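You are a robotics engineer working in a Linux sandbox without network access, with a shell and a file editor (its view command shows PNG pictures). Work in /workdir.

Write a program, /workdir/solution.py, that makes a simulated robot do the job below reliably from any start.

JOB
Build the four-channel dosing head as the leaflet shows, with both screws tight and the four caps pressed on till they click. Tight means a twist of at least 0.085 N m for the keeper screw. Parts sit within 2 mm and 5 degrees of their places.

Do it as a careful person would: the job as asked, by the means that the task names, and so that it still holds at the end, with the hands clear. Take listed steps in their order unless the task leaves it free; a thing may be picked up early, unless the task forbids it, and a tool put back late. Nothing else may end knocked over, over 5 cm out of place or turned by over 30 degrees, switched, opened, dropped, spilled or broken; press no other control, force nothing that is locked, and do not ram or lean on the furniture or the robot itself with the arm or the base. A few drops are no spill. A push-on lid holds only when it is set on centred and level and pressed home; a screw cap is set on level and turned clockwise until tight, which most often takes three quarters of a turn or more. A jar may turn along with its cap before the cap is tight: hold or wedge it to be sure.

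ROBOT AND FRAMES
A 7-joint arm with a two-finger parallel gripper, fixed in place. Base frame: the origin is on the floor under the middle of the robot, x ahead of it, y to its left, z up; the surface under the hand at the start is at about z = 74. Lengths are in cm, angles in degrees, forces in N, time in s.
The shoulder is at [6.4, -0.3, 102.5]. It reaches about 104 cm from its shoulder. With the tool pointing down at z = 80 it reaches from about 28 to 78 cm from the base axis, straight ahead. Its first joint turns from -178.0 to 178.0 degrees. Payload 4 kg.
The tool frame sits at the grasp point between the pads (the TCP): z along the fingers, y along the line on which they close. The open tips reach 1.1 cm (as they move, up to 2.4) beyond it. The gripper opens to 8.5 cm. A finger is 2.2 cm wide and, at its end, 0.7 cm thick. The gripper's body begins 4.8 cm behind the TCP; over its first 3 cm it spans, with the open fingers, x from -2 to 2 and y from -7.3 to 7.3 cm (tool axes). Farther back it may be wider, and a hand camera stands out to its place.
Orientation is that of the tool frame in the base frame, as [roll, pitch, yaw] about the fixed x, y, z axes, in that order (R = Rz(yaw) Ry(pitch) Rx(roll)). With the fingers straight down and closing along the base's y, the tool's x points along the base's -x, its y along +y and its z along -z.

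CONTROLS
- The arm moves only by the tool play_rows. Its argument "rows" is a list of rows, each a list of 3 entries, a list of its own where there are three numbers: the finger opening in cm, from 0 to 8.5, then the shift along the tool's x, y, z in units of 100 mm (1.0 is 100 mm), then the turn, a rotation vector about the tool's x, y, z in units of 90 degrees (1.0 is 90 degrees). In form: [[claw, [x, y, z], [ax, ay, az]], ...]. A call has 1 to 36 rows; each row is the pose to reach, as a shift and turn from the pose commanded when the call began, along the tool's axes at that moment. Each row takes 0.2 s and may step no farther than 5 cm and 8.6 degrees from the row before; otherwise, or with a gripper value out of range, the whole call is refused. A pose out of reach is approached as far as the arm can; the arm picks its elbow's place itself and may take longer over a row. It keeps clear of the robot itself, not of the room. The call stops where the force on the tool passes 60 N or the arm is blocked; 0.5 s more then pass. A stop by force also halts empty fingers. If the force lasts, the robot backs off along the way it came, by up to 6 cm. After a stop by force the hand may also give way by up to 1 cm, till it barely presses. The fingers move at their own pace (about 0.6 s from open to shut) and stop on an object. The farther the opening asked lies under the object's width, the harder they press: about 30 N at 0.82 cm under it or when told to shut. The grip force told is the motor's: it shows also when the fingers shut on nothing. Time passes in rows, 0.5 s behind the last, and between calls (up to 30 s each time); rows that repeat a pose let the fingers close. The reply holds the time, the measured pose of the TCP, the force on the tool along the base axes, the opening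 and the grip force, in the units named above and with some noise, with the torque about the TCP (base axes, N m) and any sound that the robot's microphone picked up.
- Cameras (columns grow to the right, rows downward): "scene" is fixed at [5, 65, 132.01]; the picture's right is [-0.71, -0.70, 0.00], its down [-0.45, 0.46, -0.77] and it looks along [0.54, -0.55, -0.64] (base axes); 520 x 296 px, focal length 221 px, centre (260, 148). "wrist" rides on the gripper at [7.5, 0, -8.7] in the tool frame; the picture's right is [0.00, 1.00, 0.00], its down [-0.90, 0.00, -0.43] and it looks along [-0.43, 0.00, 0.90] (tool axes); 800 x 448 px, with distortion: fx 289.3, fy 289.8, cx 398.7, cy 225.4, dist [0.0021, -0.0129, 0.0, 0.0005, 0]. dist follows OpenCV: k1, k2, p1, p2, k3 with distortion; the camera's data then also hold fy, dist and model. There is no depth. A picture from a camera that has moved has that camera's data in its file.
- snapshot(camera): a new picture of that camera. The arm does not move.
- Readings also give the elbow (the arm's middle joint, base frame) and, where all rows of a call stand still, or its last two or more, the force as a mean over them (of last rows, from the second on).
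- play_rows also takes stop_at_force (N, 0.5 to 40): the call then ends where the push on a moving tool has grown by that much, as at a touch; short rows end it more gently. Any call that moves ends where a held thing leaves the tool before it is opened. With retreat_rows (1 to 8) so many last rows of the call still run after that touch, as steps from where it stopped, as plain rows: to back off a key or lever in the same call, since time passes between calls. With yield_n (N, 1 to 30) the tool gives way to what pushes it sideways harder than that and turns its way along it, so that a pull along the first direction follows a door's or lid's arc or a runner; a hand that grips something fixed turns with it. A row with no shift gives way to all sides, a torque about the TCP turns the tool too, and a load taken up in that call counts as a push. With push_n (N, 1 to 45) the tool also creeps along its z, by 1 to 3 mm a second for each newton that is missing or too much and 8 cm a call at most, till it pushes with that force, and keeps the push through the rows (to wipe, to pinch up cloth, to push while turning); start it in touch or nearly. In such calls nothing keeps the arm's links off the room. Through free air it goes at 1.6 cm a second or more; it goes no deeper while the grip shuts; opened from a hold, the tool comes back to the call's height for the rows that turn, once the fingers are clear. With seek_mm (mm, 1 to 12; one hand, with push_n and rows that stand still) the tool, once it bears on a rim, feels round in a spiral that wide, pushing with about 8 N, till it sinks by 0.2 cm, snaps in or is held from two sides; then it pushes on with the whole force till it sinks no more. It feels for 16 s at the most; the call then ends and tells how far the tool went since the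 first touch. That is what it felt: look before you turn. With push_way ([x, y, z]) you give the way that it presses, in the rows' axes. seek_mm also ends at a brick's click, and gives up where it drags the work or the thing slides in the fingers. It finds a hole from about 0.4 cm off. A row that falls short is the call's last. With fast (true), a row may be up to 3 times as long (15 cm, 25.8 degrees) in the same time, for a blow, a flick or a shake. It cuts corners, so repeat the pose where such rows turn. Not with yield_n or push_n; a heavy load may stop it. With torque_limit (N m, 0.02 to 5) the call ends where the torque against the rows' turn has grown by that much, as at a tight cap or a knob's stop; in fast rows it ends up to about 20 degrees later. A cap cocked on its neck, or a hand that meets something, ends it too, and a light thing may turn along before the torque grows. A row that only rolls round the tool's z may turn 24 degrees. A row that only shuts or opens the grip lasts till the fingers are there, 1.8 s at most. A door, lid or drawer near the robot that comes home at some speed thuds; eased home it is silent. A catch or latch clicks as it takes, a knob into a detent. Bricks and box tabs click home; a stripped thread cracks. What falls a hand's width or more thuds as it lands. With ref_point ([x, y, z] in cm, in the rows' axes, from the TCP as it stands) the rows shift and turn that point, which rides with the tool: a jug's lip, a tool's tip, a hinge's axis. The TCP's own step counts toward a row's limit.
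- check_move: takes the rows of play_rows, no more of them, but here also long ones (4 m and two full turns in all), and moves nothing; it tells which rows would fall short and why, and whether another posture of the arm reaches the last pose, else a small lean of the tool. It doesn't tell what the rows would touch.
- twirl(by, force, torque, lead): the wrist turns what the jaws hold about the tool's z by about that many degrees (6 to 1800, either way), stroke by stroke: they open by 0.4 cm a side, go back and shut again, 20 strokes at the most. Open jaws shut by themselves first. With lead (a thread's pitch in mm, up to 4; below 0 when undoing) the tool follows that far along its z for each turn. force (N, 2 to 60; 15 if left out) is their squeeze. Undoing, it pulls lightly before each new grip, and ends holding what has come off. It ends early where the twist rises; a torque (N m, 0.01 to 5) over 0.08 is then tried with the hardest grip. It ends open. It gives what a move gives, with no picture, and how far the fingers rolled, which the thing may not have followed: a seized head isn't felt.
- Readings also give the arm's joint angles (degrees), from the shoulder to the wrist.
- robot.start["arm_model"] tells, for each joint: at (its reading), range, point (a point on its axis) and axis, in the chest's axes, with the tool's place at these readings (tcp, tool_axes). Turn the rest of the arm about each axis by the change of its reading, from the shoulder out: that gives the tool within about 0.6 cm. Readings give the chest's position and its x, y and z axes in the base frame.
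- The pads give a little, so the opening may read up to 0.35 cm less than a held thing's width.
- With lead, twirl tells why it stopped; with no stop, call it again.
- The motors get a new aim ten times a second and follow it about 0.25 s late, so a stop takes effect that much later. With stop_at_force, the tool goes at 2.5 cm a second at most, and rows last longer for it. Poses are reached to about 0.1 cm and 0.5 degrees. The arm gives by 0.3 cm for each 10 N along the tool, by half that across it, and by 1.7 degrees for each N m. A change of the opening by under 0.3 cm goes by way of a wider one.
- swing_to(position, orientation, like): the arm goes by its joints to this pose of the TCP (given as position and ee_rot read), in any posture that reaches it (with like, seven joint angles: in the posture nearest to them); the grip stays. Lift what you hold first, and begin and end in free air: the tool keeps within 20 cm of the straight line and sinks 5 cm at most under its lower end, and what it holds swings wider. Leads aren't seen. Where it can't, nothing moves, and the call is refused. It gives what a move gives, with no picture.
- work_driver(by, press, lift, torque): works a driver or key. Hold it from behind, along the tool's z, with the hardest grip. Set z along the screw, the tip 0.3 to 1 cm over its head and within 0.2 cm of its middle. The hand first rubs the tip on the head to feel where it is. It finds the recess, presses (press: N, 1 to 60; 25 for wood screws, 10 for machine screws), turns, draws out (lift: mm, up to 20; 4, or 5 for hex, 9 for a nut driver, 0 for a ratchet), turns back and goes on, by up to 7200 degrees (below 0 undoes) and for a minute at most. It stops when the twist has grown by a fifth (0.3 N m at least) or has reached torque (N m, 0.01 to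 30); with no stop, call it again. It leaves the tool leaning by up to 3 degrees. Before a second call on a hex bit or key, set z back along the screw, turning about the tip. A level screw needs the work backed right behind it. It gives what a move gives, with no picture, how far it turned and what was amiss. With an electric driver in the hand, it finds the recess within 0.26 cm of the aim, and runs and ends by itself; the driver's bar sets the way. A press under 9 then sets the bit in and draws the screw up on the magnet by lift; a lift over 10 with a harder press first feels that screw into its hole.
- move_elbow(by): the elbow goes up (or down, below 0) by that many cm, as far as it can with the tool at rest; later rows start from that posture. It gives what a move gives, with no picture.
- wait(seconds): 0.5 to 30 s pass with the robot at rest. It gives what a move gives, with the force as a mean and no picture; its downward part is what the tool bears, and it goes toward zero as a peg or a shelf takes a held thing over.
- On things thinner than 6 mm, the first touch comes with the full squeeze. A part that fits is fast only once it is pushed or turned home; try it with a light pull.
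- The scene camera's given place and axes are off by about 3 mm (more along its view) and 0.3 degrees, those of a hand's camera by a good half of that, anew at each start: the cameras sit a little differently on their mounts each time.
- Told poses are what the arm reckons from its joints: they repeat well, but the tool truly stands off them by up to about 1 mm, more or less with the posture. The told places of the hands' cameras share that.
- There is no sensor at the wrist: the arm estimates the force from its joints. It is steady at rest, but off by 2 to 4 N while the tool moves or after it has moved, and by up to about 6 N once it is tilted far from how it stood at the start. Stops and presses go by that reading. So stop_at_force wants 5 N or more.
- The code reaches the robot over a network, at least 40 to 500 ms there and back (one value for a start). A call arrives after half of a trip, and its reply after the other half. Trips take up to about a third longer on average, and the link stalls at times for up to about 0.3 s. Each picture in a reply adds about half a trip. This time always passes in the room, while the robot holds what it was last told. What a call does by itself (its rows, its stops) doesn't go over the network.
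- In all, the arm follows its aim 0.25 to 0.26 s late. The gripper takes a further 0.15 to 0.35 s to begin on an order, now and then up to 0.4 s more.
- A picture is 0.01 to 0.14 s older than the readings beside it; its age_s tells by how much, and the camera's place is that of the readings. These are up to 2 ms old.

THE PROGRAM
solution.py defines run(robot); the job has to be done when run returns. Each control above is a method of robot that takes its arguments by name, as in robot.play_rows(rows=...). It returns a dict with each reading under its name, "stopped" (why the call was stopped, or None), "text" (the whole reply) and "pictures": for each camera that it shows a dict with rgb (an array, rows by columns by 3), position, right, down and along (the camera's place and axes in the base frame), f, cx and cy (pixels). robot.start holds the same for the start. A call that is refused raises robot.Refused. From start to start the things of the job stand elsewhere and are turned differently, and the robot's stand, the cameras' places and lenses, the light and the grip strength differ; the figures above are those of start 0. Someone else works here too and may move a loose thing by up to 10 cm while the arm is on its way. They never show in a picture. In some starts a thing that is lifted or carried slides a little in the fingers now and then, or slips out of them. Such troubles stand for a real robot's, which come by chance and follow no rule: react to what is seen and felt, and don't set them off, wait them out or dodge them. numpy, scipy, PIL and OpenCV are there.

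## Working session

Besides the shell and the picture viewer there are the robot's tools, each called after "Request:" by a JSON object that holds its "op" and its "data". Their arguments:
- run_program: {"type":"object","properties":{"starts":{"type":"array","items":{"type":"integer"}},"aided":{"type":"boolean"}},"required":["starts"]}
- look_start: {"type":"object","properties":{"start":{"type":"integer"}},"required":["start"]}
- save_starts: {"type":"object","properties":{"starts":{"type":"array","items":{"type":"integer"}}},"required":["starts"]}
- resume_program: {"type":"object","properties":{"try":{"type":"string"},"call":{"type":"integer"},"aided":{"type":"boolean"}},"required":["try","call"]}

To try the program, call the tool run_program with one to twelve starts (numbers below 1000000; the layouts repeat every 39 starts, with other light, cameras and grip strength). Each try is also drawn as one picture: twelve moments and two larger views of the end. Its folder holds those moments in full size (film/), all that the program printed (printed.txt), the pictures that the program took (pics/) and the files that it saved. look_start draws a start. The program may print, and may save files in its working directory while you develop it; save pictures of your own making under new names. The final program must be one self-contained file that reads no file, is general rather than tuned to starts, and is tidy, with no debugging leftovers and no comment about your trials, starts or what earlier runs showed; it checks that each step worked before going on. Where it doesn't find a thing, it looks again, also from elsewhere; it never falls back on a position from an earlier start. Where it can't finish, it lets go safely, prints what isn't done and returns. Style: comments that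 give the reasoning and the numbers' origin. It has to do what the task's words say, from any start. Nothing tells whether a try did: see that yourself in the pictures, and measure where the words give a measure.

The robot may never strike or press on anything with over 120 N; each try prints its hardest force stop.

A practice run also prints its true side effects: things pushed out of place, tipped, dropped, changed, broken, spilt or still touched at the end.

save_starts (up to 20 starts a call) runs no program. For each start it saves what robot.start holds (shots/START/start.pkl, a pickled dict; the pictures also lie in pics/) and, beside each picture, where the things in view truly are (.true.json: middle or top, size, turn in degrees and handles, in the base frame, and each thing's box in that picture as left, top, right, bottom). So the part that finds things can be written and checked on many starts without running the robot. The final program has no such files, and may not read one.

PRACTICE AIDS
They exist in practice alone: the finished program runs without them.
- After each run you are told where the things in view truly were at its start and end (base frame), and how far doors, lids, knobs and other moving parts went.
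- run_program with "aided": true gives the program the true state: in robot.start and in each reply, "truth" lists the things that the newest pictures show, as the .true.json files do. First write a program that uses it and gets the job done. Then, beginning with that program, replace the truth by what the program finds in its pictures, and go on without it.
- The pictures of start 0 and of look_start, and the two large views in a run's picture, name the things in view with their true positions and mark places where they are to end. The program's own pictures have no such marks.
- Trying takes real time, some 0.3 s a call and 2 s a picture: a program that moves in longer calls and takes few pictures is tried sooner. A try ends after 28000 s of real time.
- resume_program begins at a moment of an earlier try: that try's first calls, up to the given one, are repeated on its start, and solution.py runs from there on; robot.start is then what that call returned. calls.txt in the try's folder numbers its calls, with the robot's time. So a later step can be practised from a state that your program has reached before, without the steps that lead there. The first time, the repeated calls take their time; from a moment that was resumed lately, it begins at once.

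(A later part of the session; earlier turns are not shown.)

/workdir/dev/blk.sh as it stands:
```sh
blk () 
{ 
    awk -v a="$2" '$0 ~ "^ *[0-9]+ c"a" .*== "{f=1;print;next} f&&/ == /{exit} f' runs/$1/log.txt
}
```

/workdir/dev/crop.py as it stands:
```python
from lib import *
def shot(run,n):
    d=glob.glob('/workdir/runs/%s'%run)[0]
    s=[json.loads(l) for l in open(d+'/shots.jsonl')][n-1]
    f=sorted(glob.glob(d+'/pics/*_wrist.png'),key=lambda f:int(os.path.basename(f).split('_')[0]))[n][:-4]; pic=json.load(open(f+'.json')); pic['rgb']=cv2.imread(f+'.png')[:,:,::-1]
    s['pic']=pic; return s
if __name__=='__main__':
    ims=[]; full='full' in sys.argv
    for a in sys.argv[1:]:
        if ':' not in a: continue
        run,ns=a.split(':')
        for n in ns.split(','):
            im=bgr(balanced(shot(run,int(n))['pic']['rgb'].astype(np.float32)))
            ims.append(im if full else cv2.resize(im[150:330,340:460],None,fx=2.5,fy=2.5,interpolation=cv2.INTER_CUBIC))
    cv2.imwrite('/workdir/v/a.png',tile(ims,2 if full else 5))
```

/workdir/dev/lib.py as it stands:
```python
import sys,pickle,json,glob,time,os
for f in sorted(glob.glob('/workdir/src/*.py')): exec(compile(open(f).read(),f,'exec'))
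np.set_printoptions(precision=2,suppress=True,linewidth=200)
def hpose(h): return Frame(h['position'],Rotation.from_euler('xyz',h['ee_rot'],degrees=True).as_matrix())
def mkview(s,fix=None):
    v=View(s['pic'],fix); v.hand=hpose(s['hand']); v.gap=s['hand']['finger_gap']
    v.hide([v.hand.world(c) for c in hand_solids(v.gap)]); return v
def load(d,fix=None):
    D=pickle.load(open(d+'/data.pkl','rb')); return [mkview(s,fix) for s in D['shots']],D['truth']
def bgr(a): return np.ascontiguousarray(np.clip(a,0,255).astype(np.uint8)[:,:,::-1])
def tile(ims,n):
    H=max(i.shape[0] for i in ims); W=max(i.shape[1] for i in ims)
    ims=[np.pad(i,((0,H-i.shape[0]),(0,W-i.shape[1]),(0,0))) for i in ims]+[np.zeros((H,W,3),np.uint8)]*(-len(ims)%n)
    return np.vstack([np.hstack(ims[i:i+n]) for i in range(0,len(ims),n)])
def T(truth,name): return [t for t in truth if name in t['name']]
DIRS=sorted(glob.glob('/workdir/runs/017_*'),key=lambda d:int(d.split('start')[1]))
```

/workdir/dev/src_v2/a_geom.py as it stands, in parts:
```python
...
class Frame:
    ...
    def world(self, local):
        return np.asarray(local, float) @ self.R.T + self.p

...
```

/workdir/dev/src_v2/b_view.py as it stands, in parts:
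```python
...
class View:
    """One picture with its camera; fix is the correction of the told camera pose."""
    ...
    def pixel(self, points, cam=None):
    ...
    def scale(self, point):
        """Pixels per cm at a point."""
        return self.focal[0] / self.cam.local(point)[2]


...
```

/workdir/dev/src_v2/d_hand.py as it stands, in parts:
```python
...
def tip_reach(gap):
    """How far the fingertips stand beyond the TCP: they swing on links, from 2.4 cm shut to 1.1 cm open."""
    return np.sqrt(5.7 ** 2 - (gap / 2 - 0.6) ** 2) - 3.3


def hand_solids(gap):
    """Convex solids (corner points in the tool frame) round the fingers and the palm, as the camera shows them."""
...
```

```bash
cd /workdir/dev; cat > zoom.py <<'EOF'
from crop import *
# zoom.py RUN:n,n@x,y,z[@half] ... : crops round a world point
ims=[]
for a in sys.argv[1:]:
    a,p,*h=a.split('@'); run,ns=a.split(':'); p=np.array(eval(p),float); h=float(h[0]) if h else 4
    for n in ns.split(','):
        v=View(shot(run,int(n))['pic']); u=v.pixel(p); r=h*v.scale(p)
        M=np.array([[160/r,0,160-u[0]*160/r],[0,160/r,160-u[1]*160/r]])
        ims.append(cv2.warpAffine(bgr(v.rgb),M,(320,320),flags=cv2.INTER_CUBIC))
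cv2.imwrite('/workdir/v/a.png',tile(ims,min(len(ims),6) if len(ims)%3==0 else min(len(ims),5)))
EOF
python zoom.py 024_start24:56,57,58@67.2,20.5,74.4@3 024_start27:126,127,128@49.1,25.9,84.4@4 024_start22:215,216,217@36.2,35.9,75.2@12 024_start27:266,267,268@41.5,25.4,76@12 024_start32:24,25,26@41.3,51.5,74.8@9 024_start27:24,25,26@36.9,45.7,74.8@9
```

```text
(no output)
```

View /workdir/v/a.png

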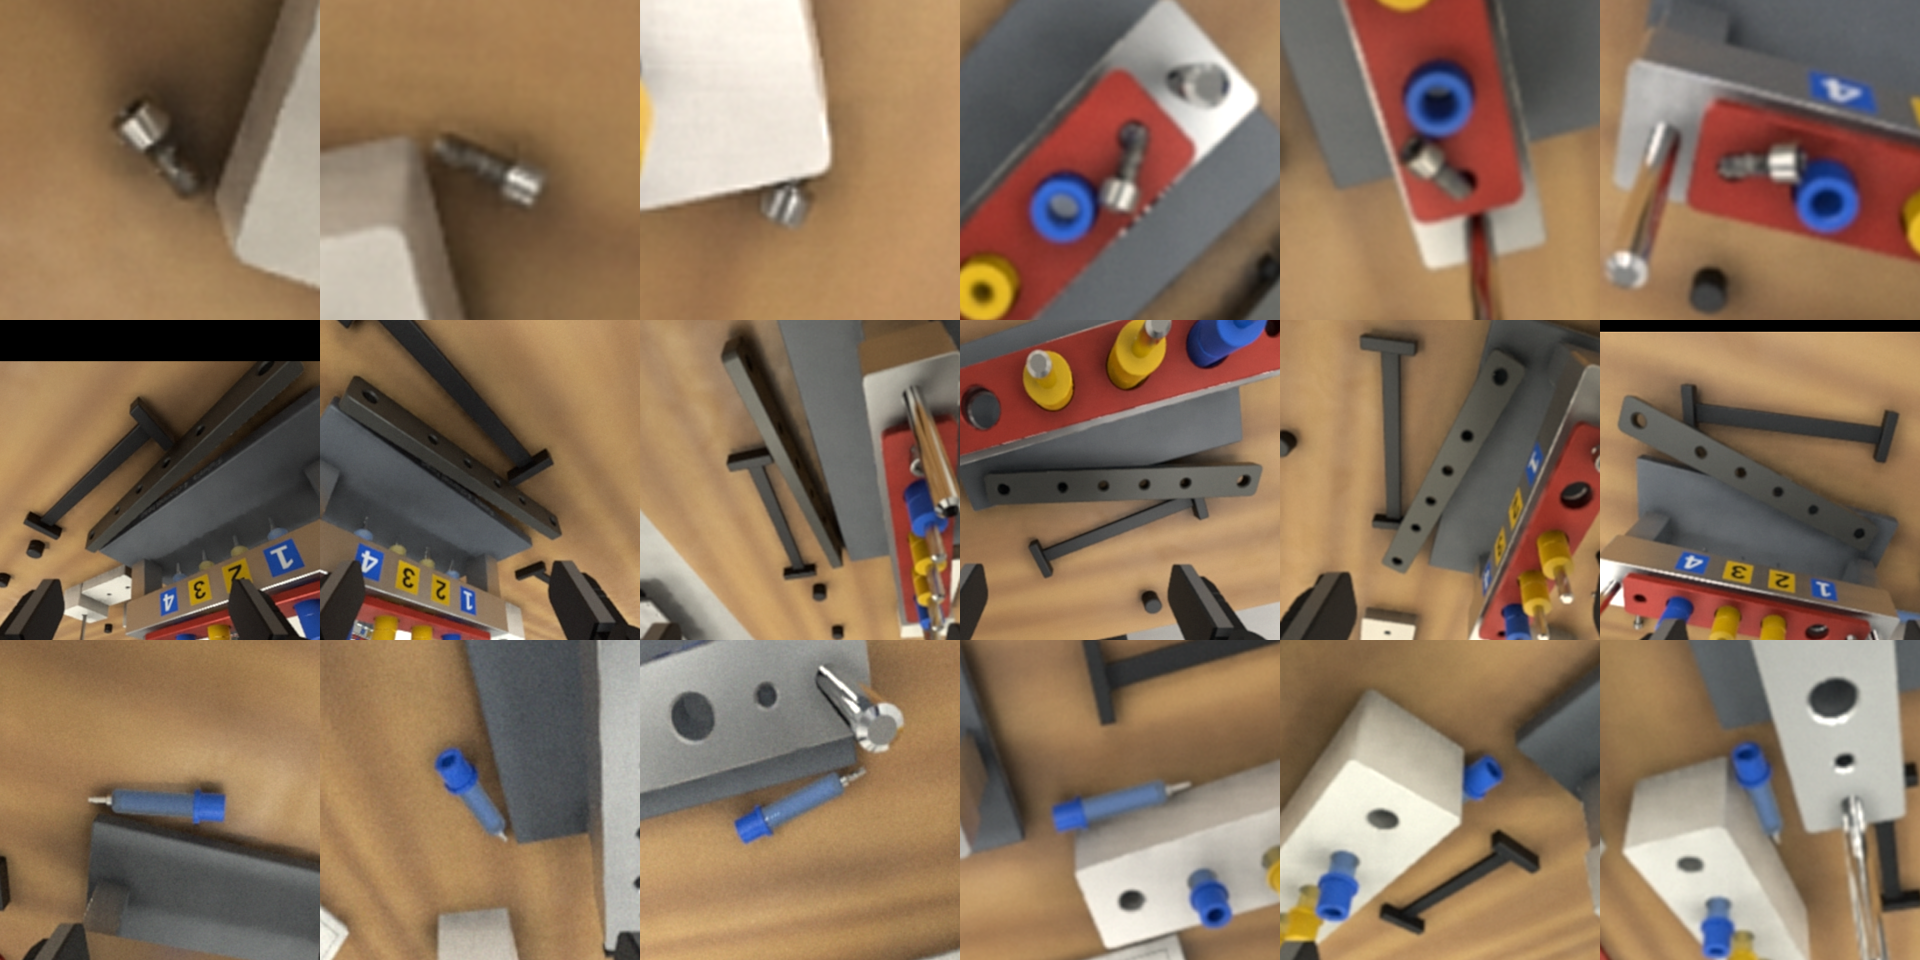

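```bash
cd /workdir; . dev/blk.sh; blk 024_start22 1073 | grep -vE "grip \(|above|yaw " | cut -c1-200 | head -42
```

```text
3214 c1073 p342 == mount cap 4.5
3254 c1092 p351 leads [([43.5, 44.5, 75.8], 1.0), ([43.9, 42.2, 82.5], 0.71), ([45.0, 47.6, 89.6], 0.61), ([39.2, 46.9, 82.6], 0.58)] 6
3254 c1092 p351      ALL {((43.8, 45.0, 76.3), (75.6, 77.1), 83.0, 0), ((38.2, 44.4, 87.9), (87.1, 88.6), -96.0, 0), ((40.3, 42.4, 87.9), (87.1, 88.6), 71.0, 0), ((42.5, 40.2, 87.9), (87.1, 88.7), -68
3276 c1098 p354 examined 0.4 3 [44.95 46.28 75.71] [ 0.78  0.63 -0.05]
3276 c1098 p354      TRUE-est [-0.09 -0.98  0.55] top 77.1 tilt 0 vs 92.9 BIG
3292 c1104 p357 examined 0.48 3 [42.05 41.62 82.36] [-0.74  0.67 -0.  ]
3292 c1104 p357      TRUE-est [-0.11 -0.91  5.54] top 88.7 tilt 0 vs 90.1 BIG
3292 c1104 p357 grounded 5.95 [-0.74  0.67 -0.  ]
3314 c1111 p360 examined 0.35 3 [43.45 26.27 74.35] [0.84 0.54 0.08]
3314 c1111 p360      TRUE-est [-17.08  -8.69   2.01] top 77.1 tilt 0 vs 85.3 BIG
3337 c1118 p363 examined 0.41 3 [30.   42.29 74.92] [0.69 0.71 0.17]
3337 c1118 p363      TRUE-est [-2.07 -8.87 13.1 ] top 88.6 tilt 0 vs 80.4 BIG
3356 c1124 p366 examined 0.45 3 [30.07 53.23 74.4 ] [ 0.81  0.58 -0.05]
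3356 c1124 p366      TRUE-est [-3.41 11.63 13.46] top 88.6 tilt 0 vs 93.1 BIG
3375 c1130 p369 examined 0.16 3 [44.4  47.29 88.44] [-0.67  0.75  0.03]
3375 c1130 p369      TRUE-est [ 6.14  1.47 -0.51] top 88.6 tilt 0 vs 88.3 BIG
3411 c1147 p377 leads [] 5
3411 c1147 p377      ALL {((43.8, 45.0, 76.3), (75.6, 77.1), 83.0, 0), ((38.2, 44.4, 87.9), (87.1, 88.6), -96.0, 0), ((40.3, 42.4, 87.9), (87.1, 88.6), 71.0, 0), ((42.5, 40.2, 87.9), (87.1, 88.7), -68
3438 c1154 p380 examined 0.27 3 [29.86 42.31 74.87] [0.94 0.32 0.07]
3438 c1154 p380      TRUE-est [-2.54 -8.99 13.09] top 88.6 tilt 0 vs 85.9 BIG
3462 c1161 p383 examined 0.19 3 [43.6  26.02 74.3 ] [0.93 0.36 0.03]
3462 c1161 p383      TRUE-est [-17.15  -8.79   2.03] top 77.1 tilt 0 vs 88.1 BIG
3482 c1167 p386 examined 0.51 3 [30.04 53.29 74.4 ] [ 0.73  0.68 -0.04]
3482 c1167 p386      TRUE-est [-3.33 11.62 13.47] top 88.6 tilt 0 vs 92.3 BIG
3482 c1167 p386 grounded 0.41 [0.73 0.68 0.  ]
3482 c1167 p386 snatch 2.53 (-156.82704761125638, array([  7.08, -16.55,   0.  ])) 2.02 [-0.   -0.   -0.75] [-2.56 -1.09  8.56] [ 74.  48.   0.  94.  29.  30. 106.]
3498 c1171 p386 snatched 0.8 [1.2, -0.3, 5.1]
3507 c1174 p387      TRUE-est [-8.58 13.84  4.06] top 88.6 tilt 0 vs 89.6 BIG
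3507 c1174 p387 free place [-23.  -10.    0.8] -18 [87. 54.  0. 79. 18. 59. 46.]
3517 c1176 p387 set down [0.03 0.05 0.15] stopped in row 27: the force on the tool changed by as much as was asked; the commanded pose now lies on the row's line, as far along as the tool got
3542 c1185 p391 examined 0.22 3 [16.22 51.29 74.76] [-0.99  0.15 -0.06]
3542 c1185 p391      TRUE-est [-14.98  16.52  13.09] top 88.6 tilt 0 vs 93.3 BIG
3542 c1185 p391 TROUBLE the cap is not where it was put [18.19 51.29 84.74] [62.7, 41.6, -30.2, 92.7, 37.4, 50.5, 100.2]
3580 c1203 p399 leads [([43.6, 44.6, 75.8], 1.0), ([17.8, 53.8, 74.8], 1.0), ([23.2, 60.9, 74.8], 1.0), ([43.9, 42.2, 82.6], 0.76)] 6
3580 c1203 p399      ALL {((43.8, 45.0, 76.3), (75.6, 77.1), 83.0, 0), ((38.2, 44.4, 87.9), (87.1, 88.6), -96.0, 0), ((40.3, 42.4, 87.9), (87.1, 88.6), 71.0, 0), ((42.5, 40.2, 87.9), (87.1, 88.7), -68
3603 c1209 p402 examined 0.3 3 [44.97 46.36 75.93] [ 0.68  0.73 -0.01]
3603 c1209 p402      TRUE-est [-0.17 -1.03  0.36] top 77.1 tilt 0 vs 90.7 BIG
3622 c1215 p405 examined 0.52 3 [16.93 53.28 74.37] [ 0.6   0.79 -0.14]
3622 c1215 p405      TRUE-est [-16.37  23.77  13.42] top 88.7 tilt 0 vs 98.1 BIG
3622 c1215 p405 grounded 0.45 [ 0.61  0.79 -0.  ]
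3622 c1215 p405 snatch 1.95 (62.62620830422493, array([-15.98,   8.28,   0.  ])) 1.84 [-0.   -0.   -0.75] [0.85 1.65 5.71] [ 76.  61.   0.  61.  -4.  76. -12.]
3638 c1219 p405 touched [-0.    0.03  0.83]
```

```bash
cd /workdir/dev; python zoom.py 024_start22:352,353,354,400,401,402@43.8,45,76.3@4 024_start22:384,385,386@30,53.3,74.4@4 024_start27:41,42,43@36.9,45.7,74.8@8; . ./blk.sh; cd ..; blk 024_start30 135 | grep -vE "grip \(|above|yaw |pressed" | cut -c1-150 | head -48
```

```text
 350 c135 p42  == mount yellow barrel -1.5
 359 c139 p44       TRUE-est [ 0.09  0.13 -0.05] top 82.1 tilt 0 vs 0.0 
 366 c142 p44  gripped 1.48 [0.03 0.   1.2 ] [0.1, 0.1, 1.0]
 375 c145 p44  DROP yellow barrel [-1.54  0.01 20.05]
 375 c145 p44  TROUBLE the part slipped out of the fingers [43.93 31.79 94.05] [47.0, 30.4, 11.3, 86.0, -6.2, 64.3, -49.6]
 408 c163 p52  leads [([43.6, 31.5, 83.7], 0.63)] 0
 408 c163 p52       ALL {((29.2, 57.2, 78.2), (74.4, 82.1), -62.0, 0), ((43.9, 31.8, 81.0), (77.2, 84.9), 178.0, 0)}
 435 c170 p55  examined 0.21 3 [28.81 57.43 80.8 ] [-0.77  0.62  0.17]
 435 c170 p55       TRUE-est [-2.14 -2.57 -1.96] top 82.1 tilt 0 vs 80.4 BIG
 460 c177 p58  examined 0.19 3 [43.41 32.12 82.98] [-0.67  0.6  -0.43]
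 460 c177 p58       TRUE-est [-0.68 -2.82 -3.63] top 84.9 tilt 0 vs 115.3 BIG
 498 c194 p66  leads [] 0
 498 c194 p66       ALL {((29.2, 57.2, 78.2), (74.4, 82.1), -62.0, 0), ((43.9, 31.8, 81.0), (77.2, 84.9), 178.0, 0)}
 528 c201 p69  examined 0.53 3 [29.38 57.13 82.14] [-0.01  0.03  1.  ]
 528 c201 p69       TRUE-est [-0.05 -0.28 -0.09] top 82.1 tilt 0 vs 1.9 BIG
 540 c205 p71       TRUE-est [ 0.21  0.06 -0.05] top 82.1 tilt 0 vs 0.0 
 547 c208 p71  gripped 1.44 [ 0.08 -0.    1.19] [-1.5, -1.4, -0.8]
 556 c211 p72  stand 0.94 [ 0.01 -0.03  0.  ] -0.16
 560 c213 p72  down 6.63 True 0
 577 c214 p72     > play_rows the tool went since the first touch: [-0.29, 0.04, -0.21]
 577 c214 p72  seek 6.41
 579 c215 p72  down 6.44 True
 596 c216 p72     > play_rows the tool went since the first touch: [0.2, -0.03, -0.03]
 596 c216 p72  seek 6.38
 598 c217 p72  down 6.39 True
 613 c222 p74  relocated 0.73 [0.03 0.04 0.  ] 0.17
 618 c224 p75  stand 0.94 [0.03 0.01 0.  ] -0.17
 627 c228 p75  down 6.37 True 0
 637 c233 p75  down 6.36 True 0.27
 645 c238 p75  down 7.5 True -0.27
 653 c242 p75  down 7.49 True 0.54
 659 c245 p75  down 6.45 True -0.54
 664 c248 p75  down 7.48 True -0.09000000000000001
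 668 c249 p75     > play_rows the tool went since the first touch: [0.16, -0.21, -1.12] / stopped in row 3: it sank and bears again, or is held from t
 668 c249 p75  seek 6.35
 670 c250 p75  down 6.35 True
 687 c251 p75     > play_rows the tool went since the first touch: [0.19, -0.05, 0.01]
 687 c251 p75  seek 6.33
 689 c252 p75  down 6.37 True
 690 c253 p75  free place [-8.   14.    3.41] 65 [ 20.  74.   0.  63. -65.  78. 137.]
 702 c255 p75  set down [ 0.14 -0.06  0.34] stopped in row 22: the force on the tool changed by as much as was asked; the commanded pose now lies on t
 702 c256 p76       TRUE-est [-0.14  0.01 -0.05] top 78.9 tilt 60 vs 65.3 
 706 c258 p76  TROUBLE the yellow barrel would not go in [49.89 45.21 82.22] [5.7, 73.7, -32.1, 65.2, -36.4, 64.2, 122.3]
 739 c276 p84  leads [([49.0, 46.9, 75.2], 0.98), ([43.6, 31.5, 83.7], 0.63), ([49.9, 45.4, 89.1], 0.54)] 1
 739 c276 p84       ALL {((43.8, 31.8, 81.0), (77.2, 84.9), -143.0, 0), ((47.5, 49.6, 74.8), (73.4, 76.2), -141.0, 87)}
 767 c283 p87  examined 0.64 3 [49.42 46.07 75.05] [ 0.47 -0.88  0.07]
 767 c283 p87       TRUE-est [-0.15 -0.11  0.  ] top 76.2 tilt 87 vs 86.3 
 767 c283 p87  grounded 0.02 [ 0.47 -0.88  0.07]
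```

View /workdir/v/a.png

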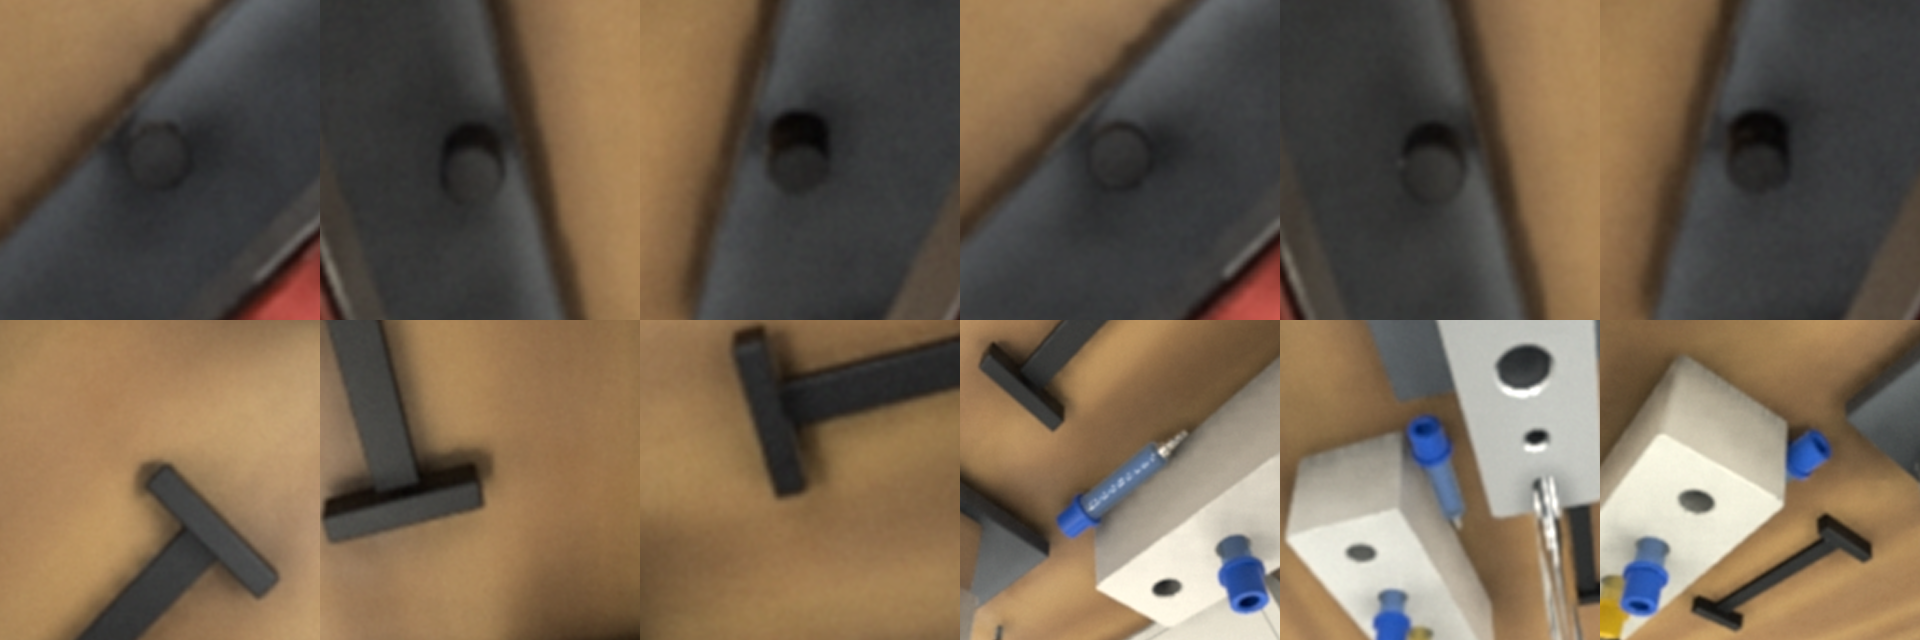

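```bash
cd /workdir/dev; cat > t15.py <<'EOF'
from crop import *
def linkage(gap):
    y,z=gap/2,tip_reach(gap)
    a=np.radians(40)-np.arcsin((gap/2-.6)/5.7)-np.radians(6.8)
    return (y+2.57,z-5.1),(3.06+3.17*np.cos(a),-8.35+3.17*np.sin(a))
ims=[]
for run,n in (('023_start19',25),('024_start22',215),('024_start24',46),('024_start22',206)):
    s=shot(run,n); v=mkview(s,None); im=bgr(np.clip(v.rgb,0,255)**.6*9.2); g=v.gap; print(g,linkage(g))
    for sol in hand_solids(g)[4:6]:
        cv2.polylines(im,[cv2.convexHull(np.rint(v.pixel(v.hand.world(sol))).astype(np.int32))],True,(0,0,255),1)
    (y1,z1),(y2,z2)=linkage(g)
    for side in(-1,1):
        pts=np.array([[x,side*(yy+.6*np.cos(t)),zz+.6*np.sin(t)] for x in(-1.0,1.0) for yy,zz in((y1,z1),(y2,z2)) for t in np.arange(0,6.3,.4)])
        cv2.polylines(im,[cv2.convexHull(np.rint(v.pixel(v.hand.world(pts))).astype(np.int32))],True,(0,255,0),1)
    ims.append(im[200:])
cv2.imwrite('/workdir/v/a.png',tile(ims,2))
EOF
python t15.py
```

```text
1.44 ((3.29, np.float64(-2.701263297887855)), (np.float64(5.748497627771368), np.float64(-6.670452291398744)))
8.52 ((6.83, np.float64(-4.030286050552049)), (np.float64(6.208033618976767), np.float64(-8.722537694457948)))
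2.2 ((3.67, np.float64(-2.721972173368643)), (np.float64(5.85457893986627), np.float64(-6.853594791222675)))
3.6 ((4.37, np.float64(-2.8277473136979863)), (np.float64(6.018520992188808), np.float64(-7.211556528070828)))
```

View /workdir/v/a.png

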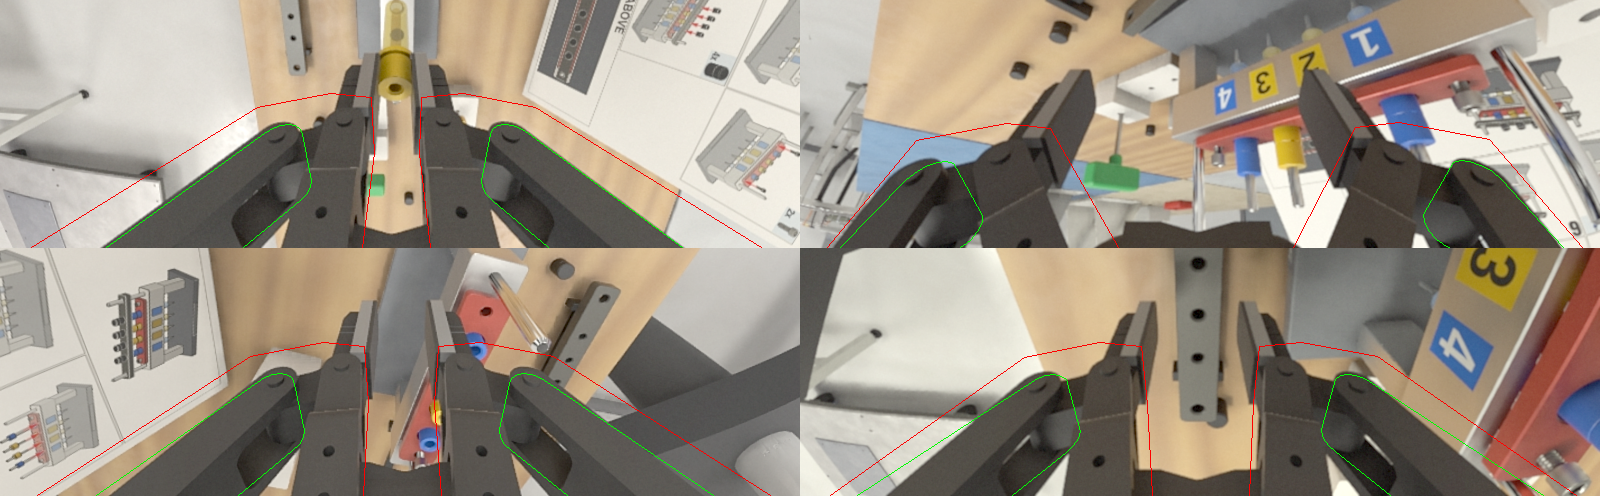

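```bash
cd /workdir; wc -l src/*.py; cat src/a_geom.py src/b_view.py
```

```text
   113 src/a_geom.py
   186 src/b_view.py
   198 src/c_fit.py
   201 src/d_hand.py
    43 src/e_stand.py
   145 src/f_chart.py
   224 src/g_parts.py
   175 src/h_cell.py
   169 src/i_handle.py
   241 src/j_stray.py
   299 src/k_build.py
  1994 total
import collections
import functools
import itertools

import cv2
import numpy as np
from scipy import ndimage
from scipy.spatial.transform import Rotation

# ---------------------------------------------------------------- geometry
UP = np.array([0.0, 0.0, 1.0])
FLIP = np.diag([1.0, -1.0, -1.0])   # tool pointing down, its x along the base's x


def vec(*v):
    return np.array(v, float)


def norm(v):
    return float(np.linalg.norm(v))


def unit(v):
    return np.asarray(v, float) / norm(v)


def wrap(angle):
    return (angle + 180.0) % 360.0 - 180.0


def turn(rotvec):
    """Rotation matrix of a rotation vector in degrees."""
    return Rotation.from_rotvec(rotvec, degrees=True).as_matrix()


def rotvec(R):
    return Rotation.from_matrix(R).as_rotvec(degrees=True)


def spin(yaw):
    return turn([0.0, 0.0, yaw])


def heading(v):
    return float(np.degrees(np.arctan2(v[1], v[0])))


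def flat(yaw):
    """Level unit vector with this heading."""
    return vec(np.cos(np.radians(yaw)), np.sin(np.radians(yaw)), 0.0)


def at_height(p, z):
    return vec(p[0], p[1], z)


def angle(a, b):
    return float(np.degrees(np.arctan2(norm(np.cross(a, b)), np.dot(a, b))))


def shortest_turn(a, b):
    """The smallest rotation that takes direction a to direction b."""
    axis = np.cross(a, b)
    if norm(axis) < 1e-9:
        return np.eye(3)
    return turn(unit(axis) * angle(a, b))


def tool_down(yaw, pitch=0.0):
    """Fingers down and closing level, the camera's side toward yaw, the tips leaning that way by pitch."""
    return spin(yaw) @ FLIP @ turn([0.0, pitch, 0.0])


def lying(yaw, rise=0.0):
    """A part on its side: its top toward yaw and raised by rise, its x level."""
    return spin(yaw + 90) @ turn([90 - rise, 0.0, 0.0])


def grid(*ranges):
    return np.array(list(itertools.product(*ranges)), float)


def yaw_and_lean(R):
    """Split a tool orientation into a lean (level rotation vector) applied after a plain tool_down(yaw)."""
    lean = shortest_turn(-UP, R[:, 2])
    return heading((lean.T @ R)[:, 0]), rotvec(lean)


class Frame:
    """A rigid pose: place p, axes R."""

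    def __init__(self, p, R=None):
        self.p = np.array(p, float)
        self.R = np.eye(3) if R is None else np.array(R, float)

    def __matmul__(self, other):
        return Frame(self.p + self.R @ other.p, self.R @ other.R)

    def inverse(self):
        return Frame(-self.R.T @ self.p, self.R.T)

    def world(self, local):
        return np.asarray(local, float) @ self.R.T + self.p

    def local(self, world):
        return (np.asarray(world, float) - self.p) @ self.R

    def shifted(self, by):
        return Frame(self.p + by, self.R)

    @property
    def yaw(self):
        return heading(self.R[:, 0])


# ---------------------------------------------------------------- colours
WOOD = vec(170, 132, 90)   # pictures are balanced so that the bench shows this colour


def balanced(rgb):
    """Take out the colour cast and the exposure, going by the wooden bench."""
    red, green, blue = rgb[::4, ::4].reshape(-1, 3).T
    brown = (red > 1.1 * green) & (red < 1.6 * green) & (green > 1.15 * blue) & (green < 1.9 * blue) & (red > 60)
    if brown.sum() < 300:
        return rgb
    return rgb * (WOOD / np.median([red[brown], green[brown], blue[brown]], axis=1)).astype(np.float32)


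def ramp(x, zero, one):
    return np.clip((x - zero) / (one - zero), 0, 1)


def materials(rgb):
    """How far each pixel is of each material, 0 to 1. Colour ratios hold in the shade too; wood has
    log(red / green) = 0.25 and log(green / blue) = 0.38, and the limits lie between it and the paints."""
    red, green, blue = np.moveaxis(np.log(np.maximum(rgb, 0) + 8), -1, 0)
    rg, gb, warmth = red - green, green - blue, red - blue
    plain = ramp(warmth, 0.48, 0.28) * ramp(warmth, -0.5, -0.3) * ramp(np.abs(rg), 0.35, 0.25)
    return {"wood": ramp(warmth, 0.34, 0.44) * ramp(rg, 0.52, 0.42) * ramp(gb, 0.7, 0.6) * ramp(rgb[..., 0], 45, 65),
            "yellow": ramp(gb, 0.55, 1.0) * ramp(rg, 0.55, 0.45) * ramp(rg, -0.1, 0.0) * ramp(rgb[..., 0], 50, 70),
            "blue": ramp(warmth, -0.4, -0.9) * ramp(gb, 0.0, -0.15),
            "red": ramp(rg, 0.48, 0.62) * ramp(gb, 0.5, 0.35) * ramp(rgb[..., 0], 50, 70),
            "green": ramp(rg, -0.15, -0.35) * ramp(gb, 0.05, 0.2),
            "black": np.maximum(plain * ramp(rgb[..., 0], 125, 100), ramp(rgb.max(-1), 60, 45)),
            "steel": plain}


# Tints: measures of a colour that are high on a part and low beside it, for finding its edges.
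def bright(c):
    return c[..., 2]


def dull(c):
    return -c[..., 0]


def unwooden(c):
    """Steel, grey or white against wood; a ratio, so that the edges of shadows do not show."""
    return 100 * (c[..., 2] + 15) / (np.maximum(c[..., 0], 0) + 15)


def greyness(c):
    """The bar's grey top against wood, shadow and black alike."""
    return 2 * c[..., 2] - c[..., 0]


def blueness(c):
    return c[..., 2] - c[..., 0]


def yellowness(c):
    return c[..., 1] - 1.45 * c[..., 2]


def redness(c):
    return c[..., 0] - 1.6 * c[..., 1]


def greenness(c):
    return c[..., 1] - c[..., 0]


def unlike(c):
    """Any colour against that at the outer end of each line; hue counts more than shade, which shadows change."""
    logs = np.log(np.maximum(c, 0) + 30)
    change = logs - logs[..., -1:, :]
    shade = change.mean(-1)
    return 50 * np.tanh(np.hypot(np.linalg.norm(change - shade[..., None], axis=-1) / 0.25, shade / 0.6))


# ---------------------------------------------------------------- pictures
class View:
    """One picture with its camera; fix is the correction of the told camera pose."""

    def __init__(self, picture, fix=None):
        self.rgb = balanced(np.asarray(picture["rgb"], np.float32))
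        axes = np.array([picture["right"], picture["down"], picture["along"]], float).T
        self.told = Frame(picture["position"], Rotation.from_matrix(axes).as_matrix())
        self.cam = self.told @ fix if fix else self.told
        self.focal = vec(picture["f"], picture.get("fy", picture["f"]))
        self.centre = vec(picture["cx"], picture["cy"])
        self.dist = np.array(picture.get("dist", np.zeros(5)), float)
        self.free = np.pad(np.ones(np.array(self.rgb.shape[:2]) - 4, np.uint8), 2)   # 0 where the room is hidden

    def outside(self, solids):
        """The mask of what convex solids (corner points in the base frame) do not cover."""
        mask = np.ones_like(self.free)
        for corners in solids:
            hull = cv2.convexHull(np.rint(self.pixel(corners)).astype(np.int32))
            cv2.fillConvexPoly(mask, hull, 0)
            cv2.polylines(mask, [hull], True, 0, 2)
        return mask

    def hide(self, solids):
        self.free &= self.outside(solids)

    def changes(self, old, level):
        """How far each pixel differs from an earlier picture taken from the same place."""
        rows, cols = np.indices(self.free.shape)
        uv = old.pixel(self.on_level(np.dstack([cols, rows]), level))
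        now, then = (np.log(np.maximum(cv2.GaussianBlur(rgb, (0, 0), 0.7), 0) + 30) for rgb in (self.rgb, old.colour_at(uv)))
        # The pictures may lie a pixel apart, and the exposure may differ.
        then += np.median((now - then)[::8, ::8], axis=(0, 1))
        near = np.ones((3, 3), np.uint8)
        beyond = np.maximum(now - cv2.dilate(then, near), cv2.erode(then, near) - now).max(-1)
        return ramp(beyond, 0.05, 0.13) * self.lookup(old.free, uv, cv2.INTER_NEAREST)

    def pixel(self, points, cam=None):
        q = (cam or self.cam).local(points)
        depth = np.maximum(q[..., 2], 1e-3)
        # Far outside the picture the distortion polynomial folds back; clipping keeps such points outside.
        x, y = np.clip(q[..., 0] / depth, -1.7, 1.7), np.clip(q[..., 1] / depth, -1.1, 1.1)
        k1, k2, p1, p2, k3 = self.dist
        r2 = x * x + y * y
        gain = 1 + r2 * (k1 + r2 * (k2 + r2 * k3))
        bent = np.stack([x * gain + 2 * p1 * x * y + p2 * (r2 + 2 * x * x),
                         y * gain + p1 * (r2 + 2 * y * y) + 2 * p2 * x * y], -1)
        return bent * self.focal + self.centre

    def ray(self, uv):
        K = np.array([[self.focal[0], 0, self.centre[0]], [0, self.focal[1], self.centre[1]], [0, 0, 1]])
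        uv = np.asarray(uv, float)
        xy = cv2.undistortPoints(uv.reshape(-1, 1, 2), K, self.dist).reshape(-1, 2)
        return (np.c_[xy, np.ones(len(xy))] @ self.cam.R.T).reshape(uv.shape[:-1] + (3,))

    def on_level(self, uv, z):
        d = self.ray(uv)
        return self.cam.p + d * ((z - self.cam.p[2]) / d[..., 2:])

    @staticmethod
    def lookup(image, uv, mode):
        places = uv.reshape(len(uv) if uv.ndim > 2 else 1, -1, 2).astype(np.float32)
        out = cv2.remap(image, places, None, mode, borderMode=cv2.BORDER_CONSTANT, borderValue=0)
        return out.reshape(uv.shape[:-1] + image.shape[2:])

    def colour_at(self, uv):
        return self.lookup(self.rgb, uv, cv2.INTER_CUBIC)

    def free_at(self, uv):
        return self.lookup(self.free, uv, cv2.INTER_NEAREST) > 0

    def colour(self, points):
        return self.colour_at(self.pixel(points))

    def sees(self, points):
        return self.free_at(self.pixel(points))

    def scale(self, point):
        """Pixels per cm at a point."""
        return self.focal[0] / self.cam.local(point)[2]


class Map:
    """A picture redrawn on a plane (a Frame's x-y plane), so that sizes can be given in cm."""

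    def __init__(self, view, plane, half_x, half_y, res):
        self.plane, self.res, self.half = plane, res, vec(half_x, half_y)
        cols, rows = np.meshgrid(np.arange(int(2 * half_x * res) + 1), np.arange(int(2 * half_y * res) + 1))
        self.points = self.world(np.stack([cols, rows], -1))
        self.rgb = np.clip(view.colour(self.points), 0, 255)
        self.seen = view.sees(self.points)
        self.grey = self.rgb.mean(2)

    def world(self, col_row):
        xy = np.asarray(col_row, float) / self.res - self.half
        return self.plane.world(np.concatenate([xy, np.zeros(xy.shape[:-1] + (1,))], -1))

    def ring_mean(self, image, inner, outer):
        n = int(np.ceil(outer * self.res))
        r = np.hypot(*np.mgrid[-n:n + 1, -n:n + 1]) / self.res
        kernel = ((r >= inner) & (r <= outer)).astype(np.float32)
        return cv2.filter2D(image.astype(np.float32), -1, kernel / kernel.sum())

    def peaks(self, score, least, apart, most=60):
        """Local maxima of a score image, best first, as (score, world point)."""
        top = ndimage.maximum_filter(score, size=int(2 * apart * self.res) | 1)
        rows, cols = np.nonzero((score >= top) & (score > least))
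        order = np.argsort(-score[rows, cols])[:most]
        return [(float(score[rows[i], cols[i]]), self.points[rows[i], cols[i]]) for i in order]
```

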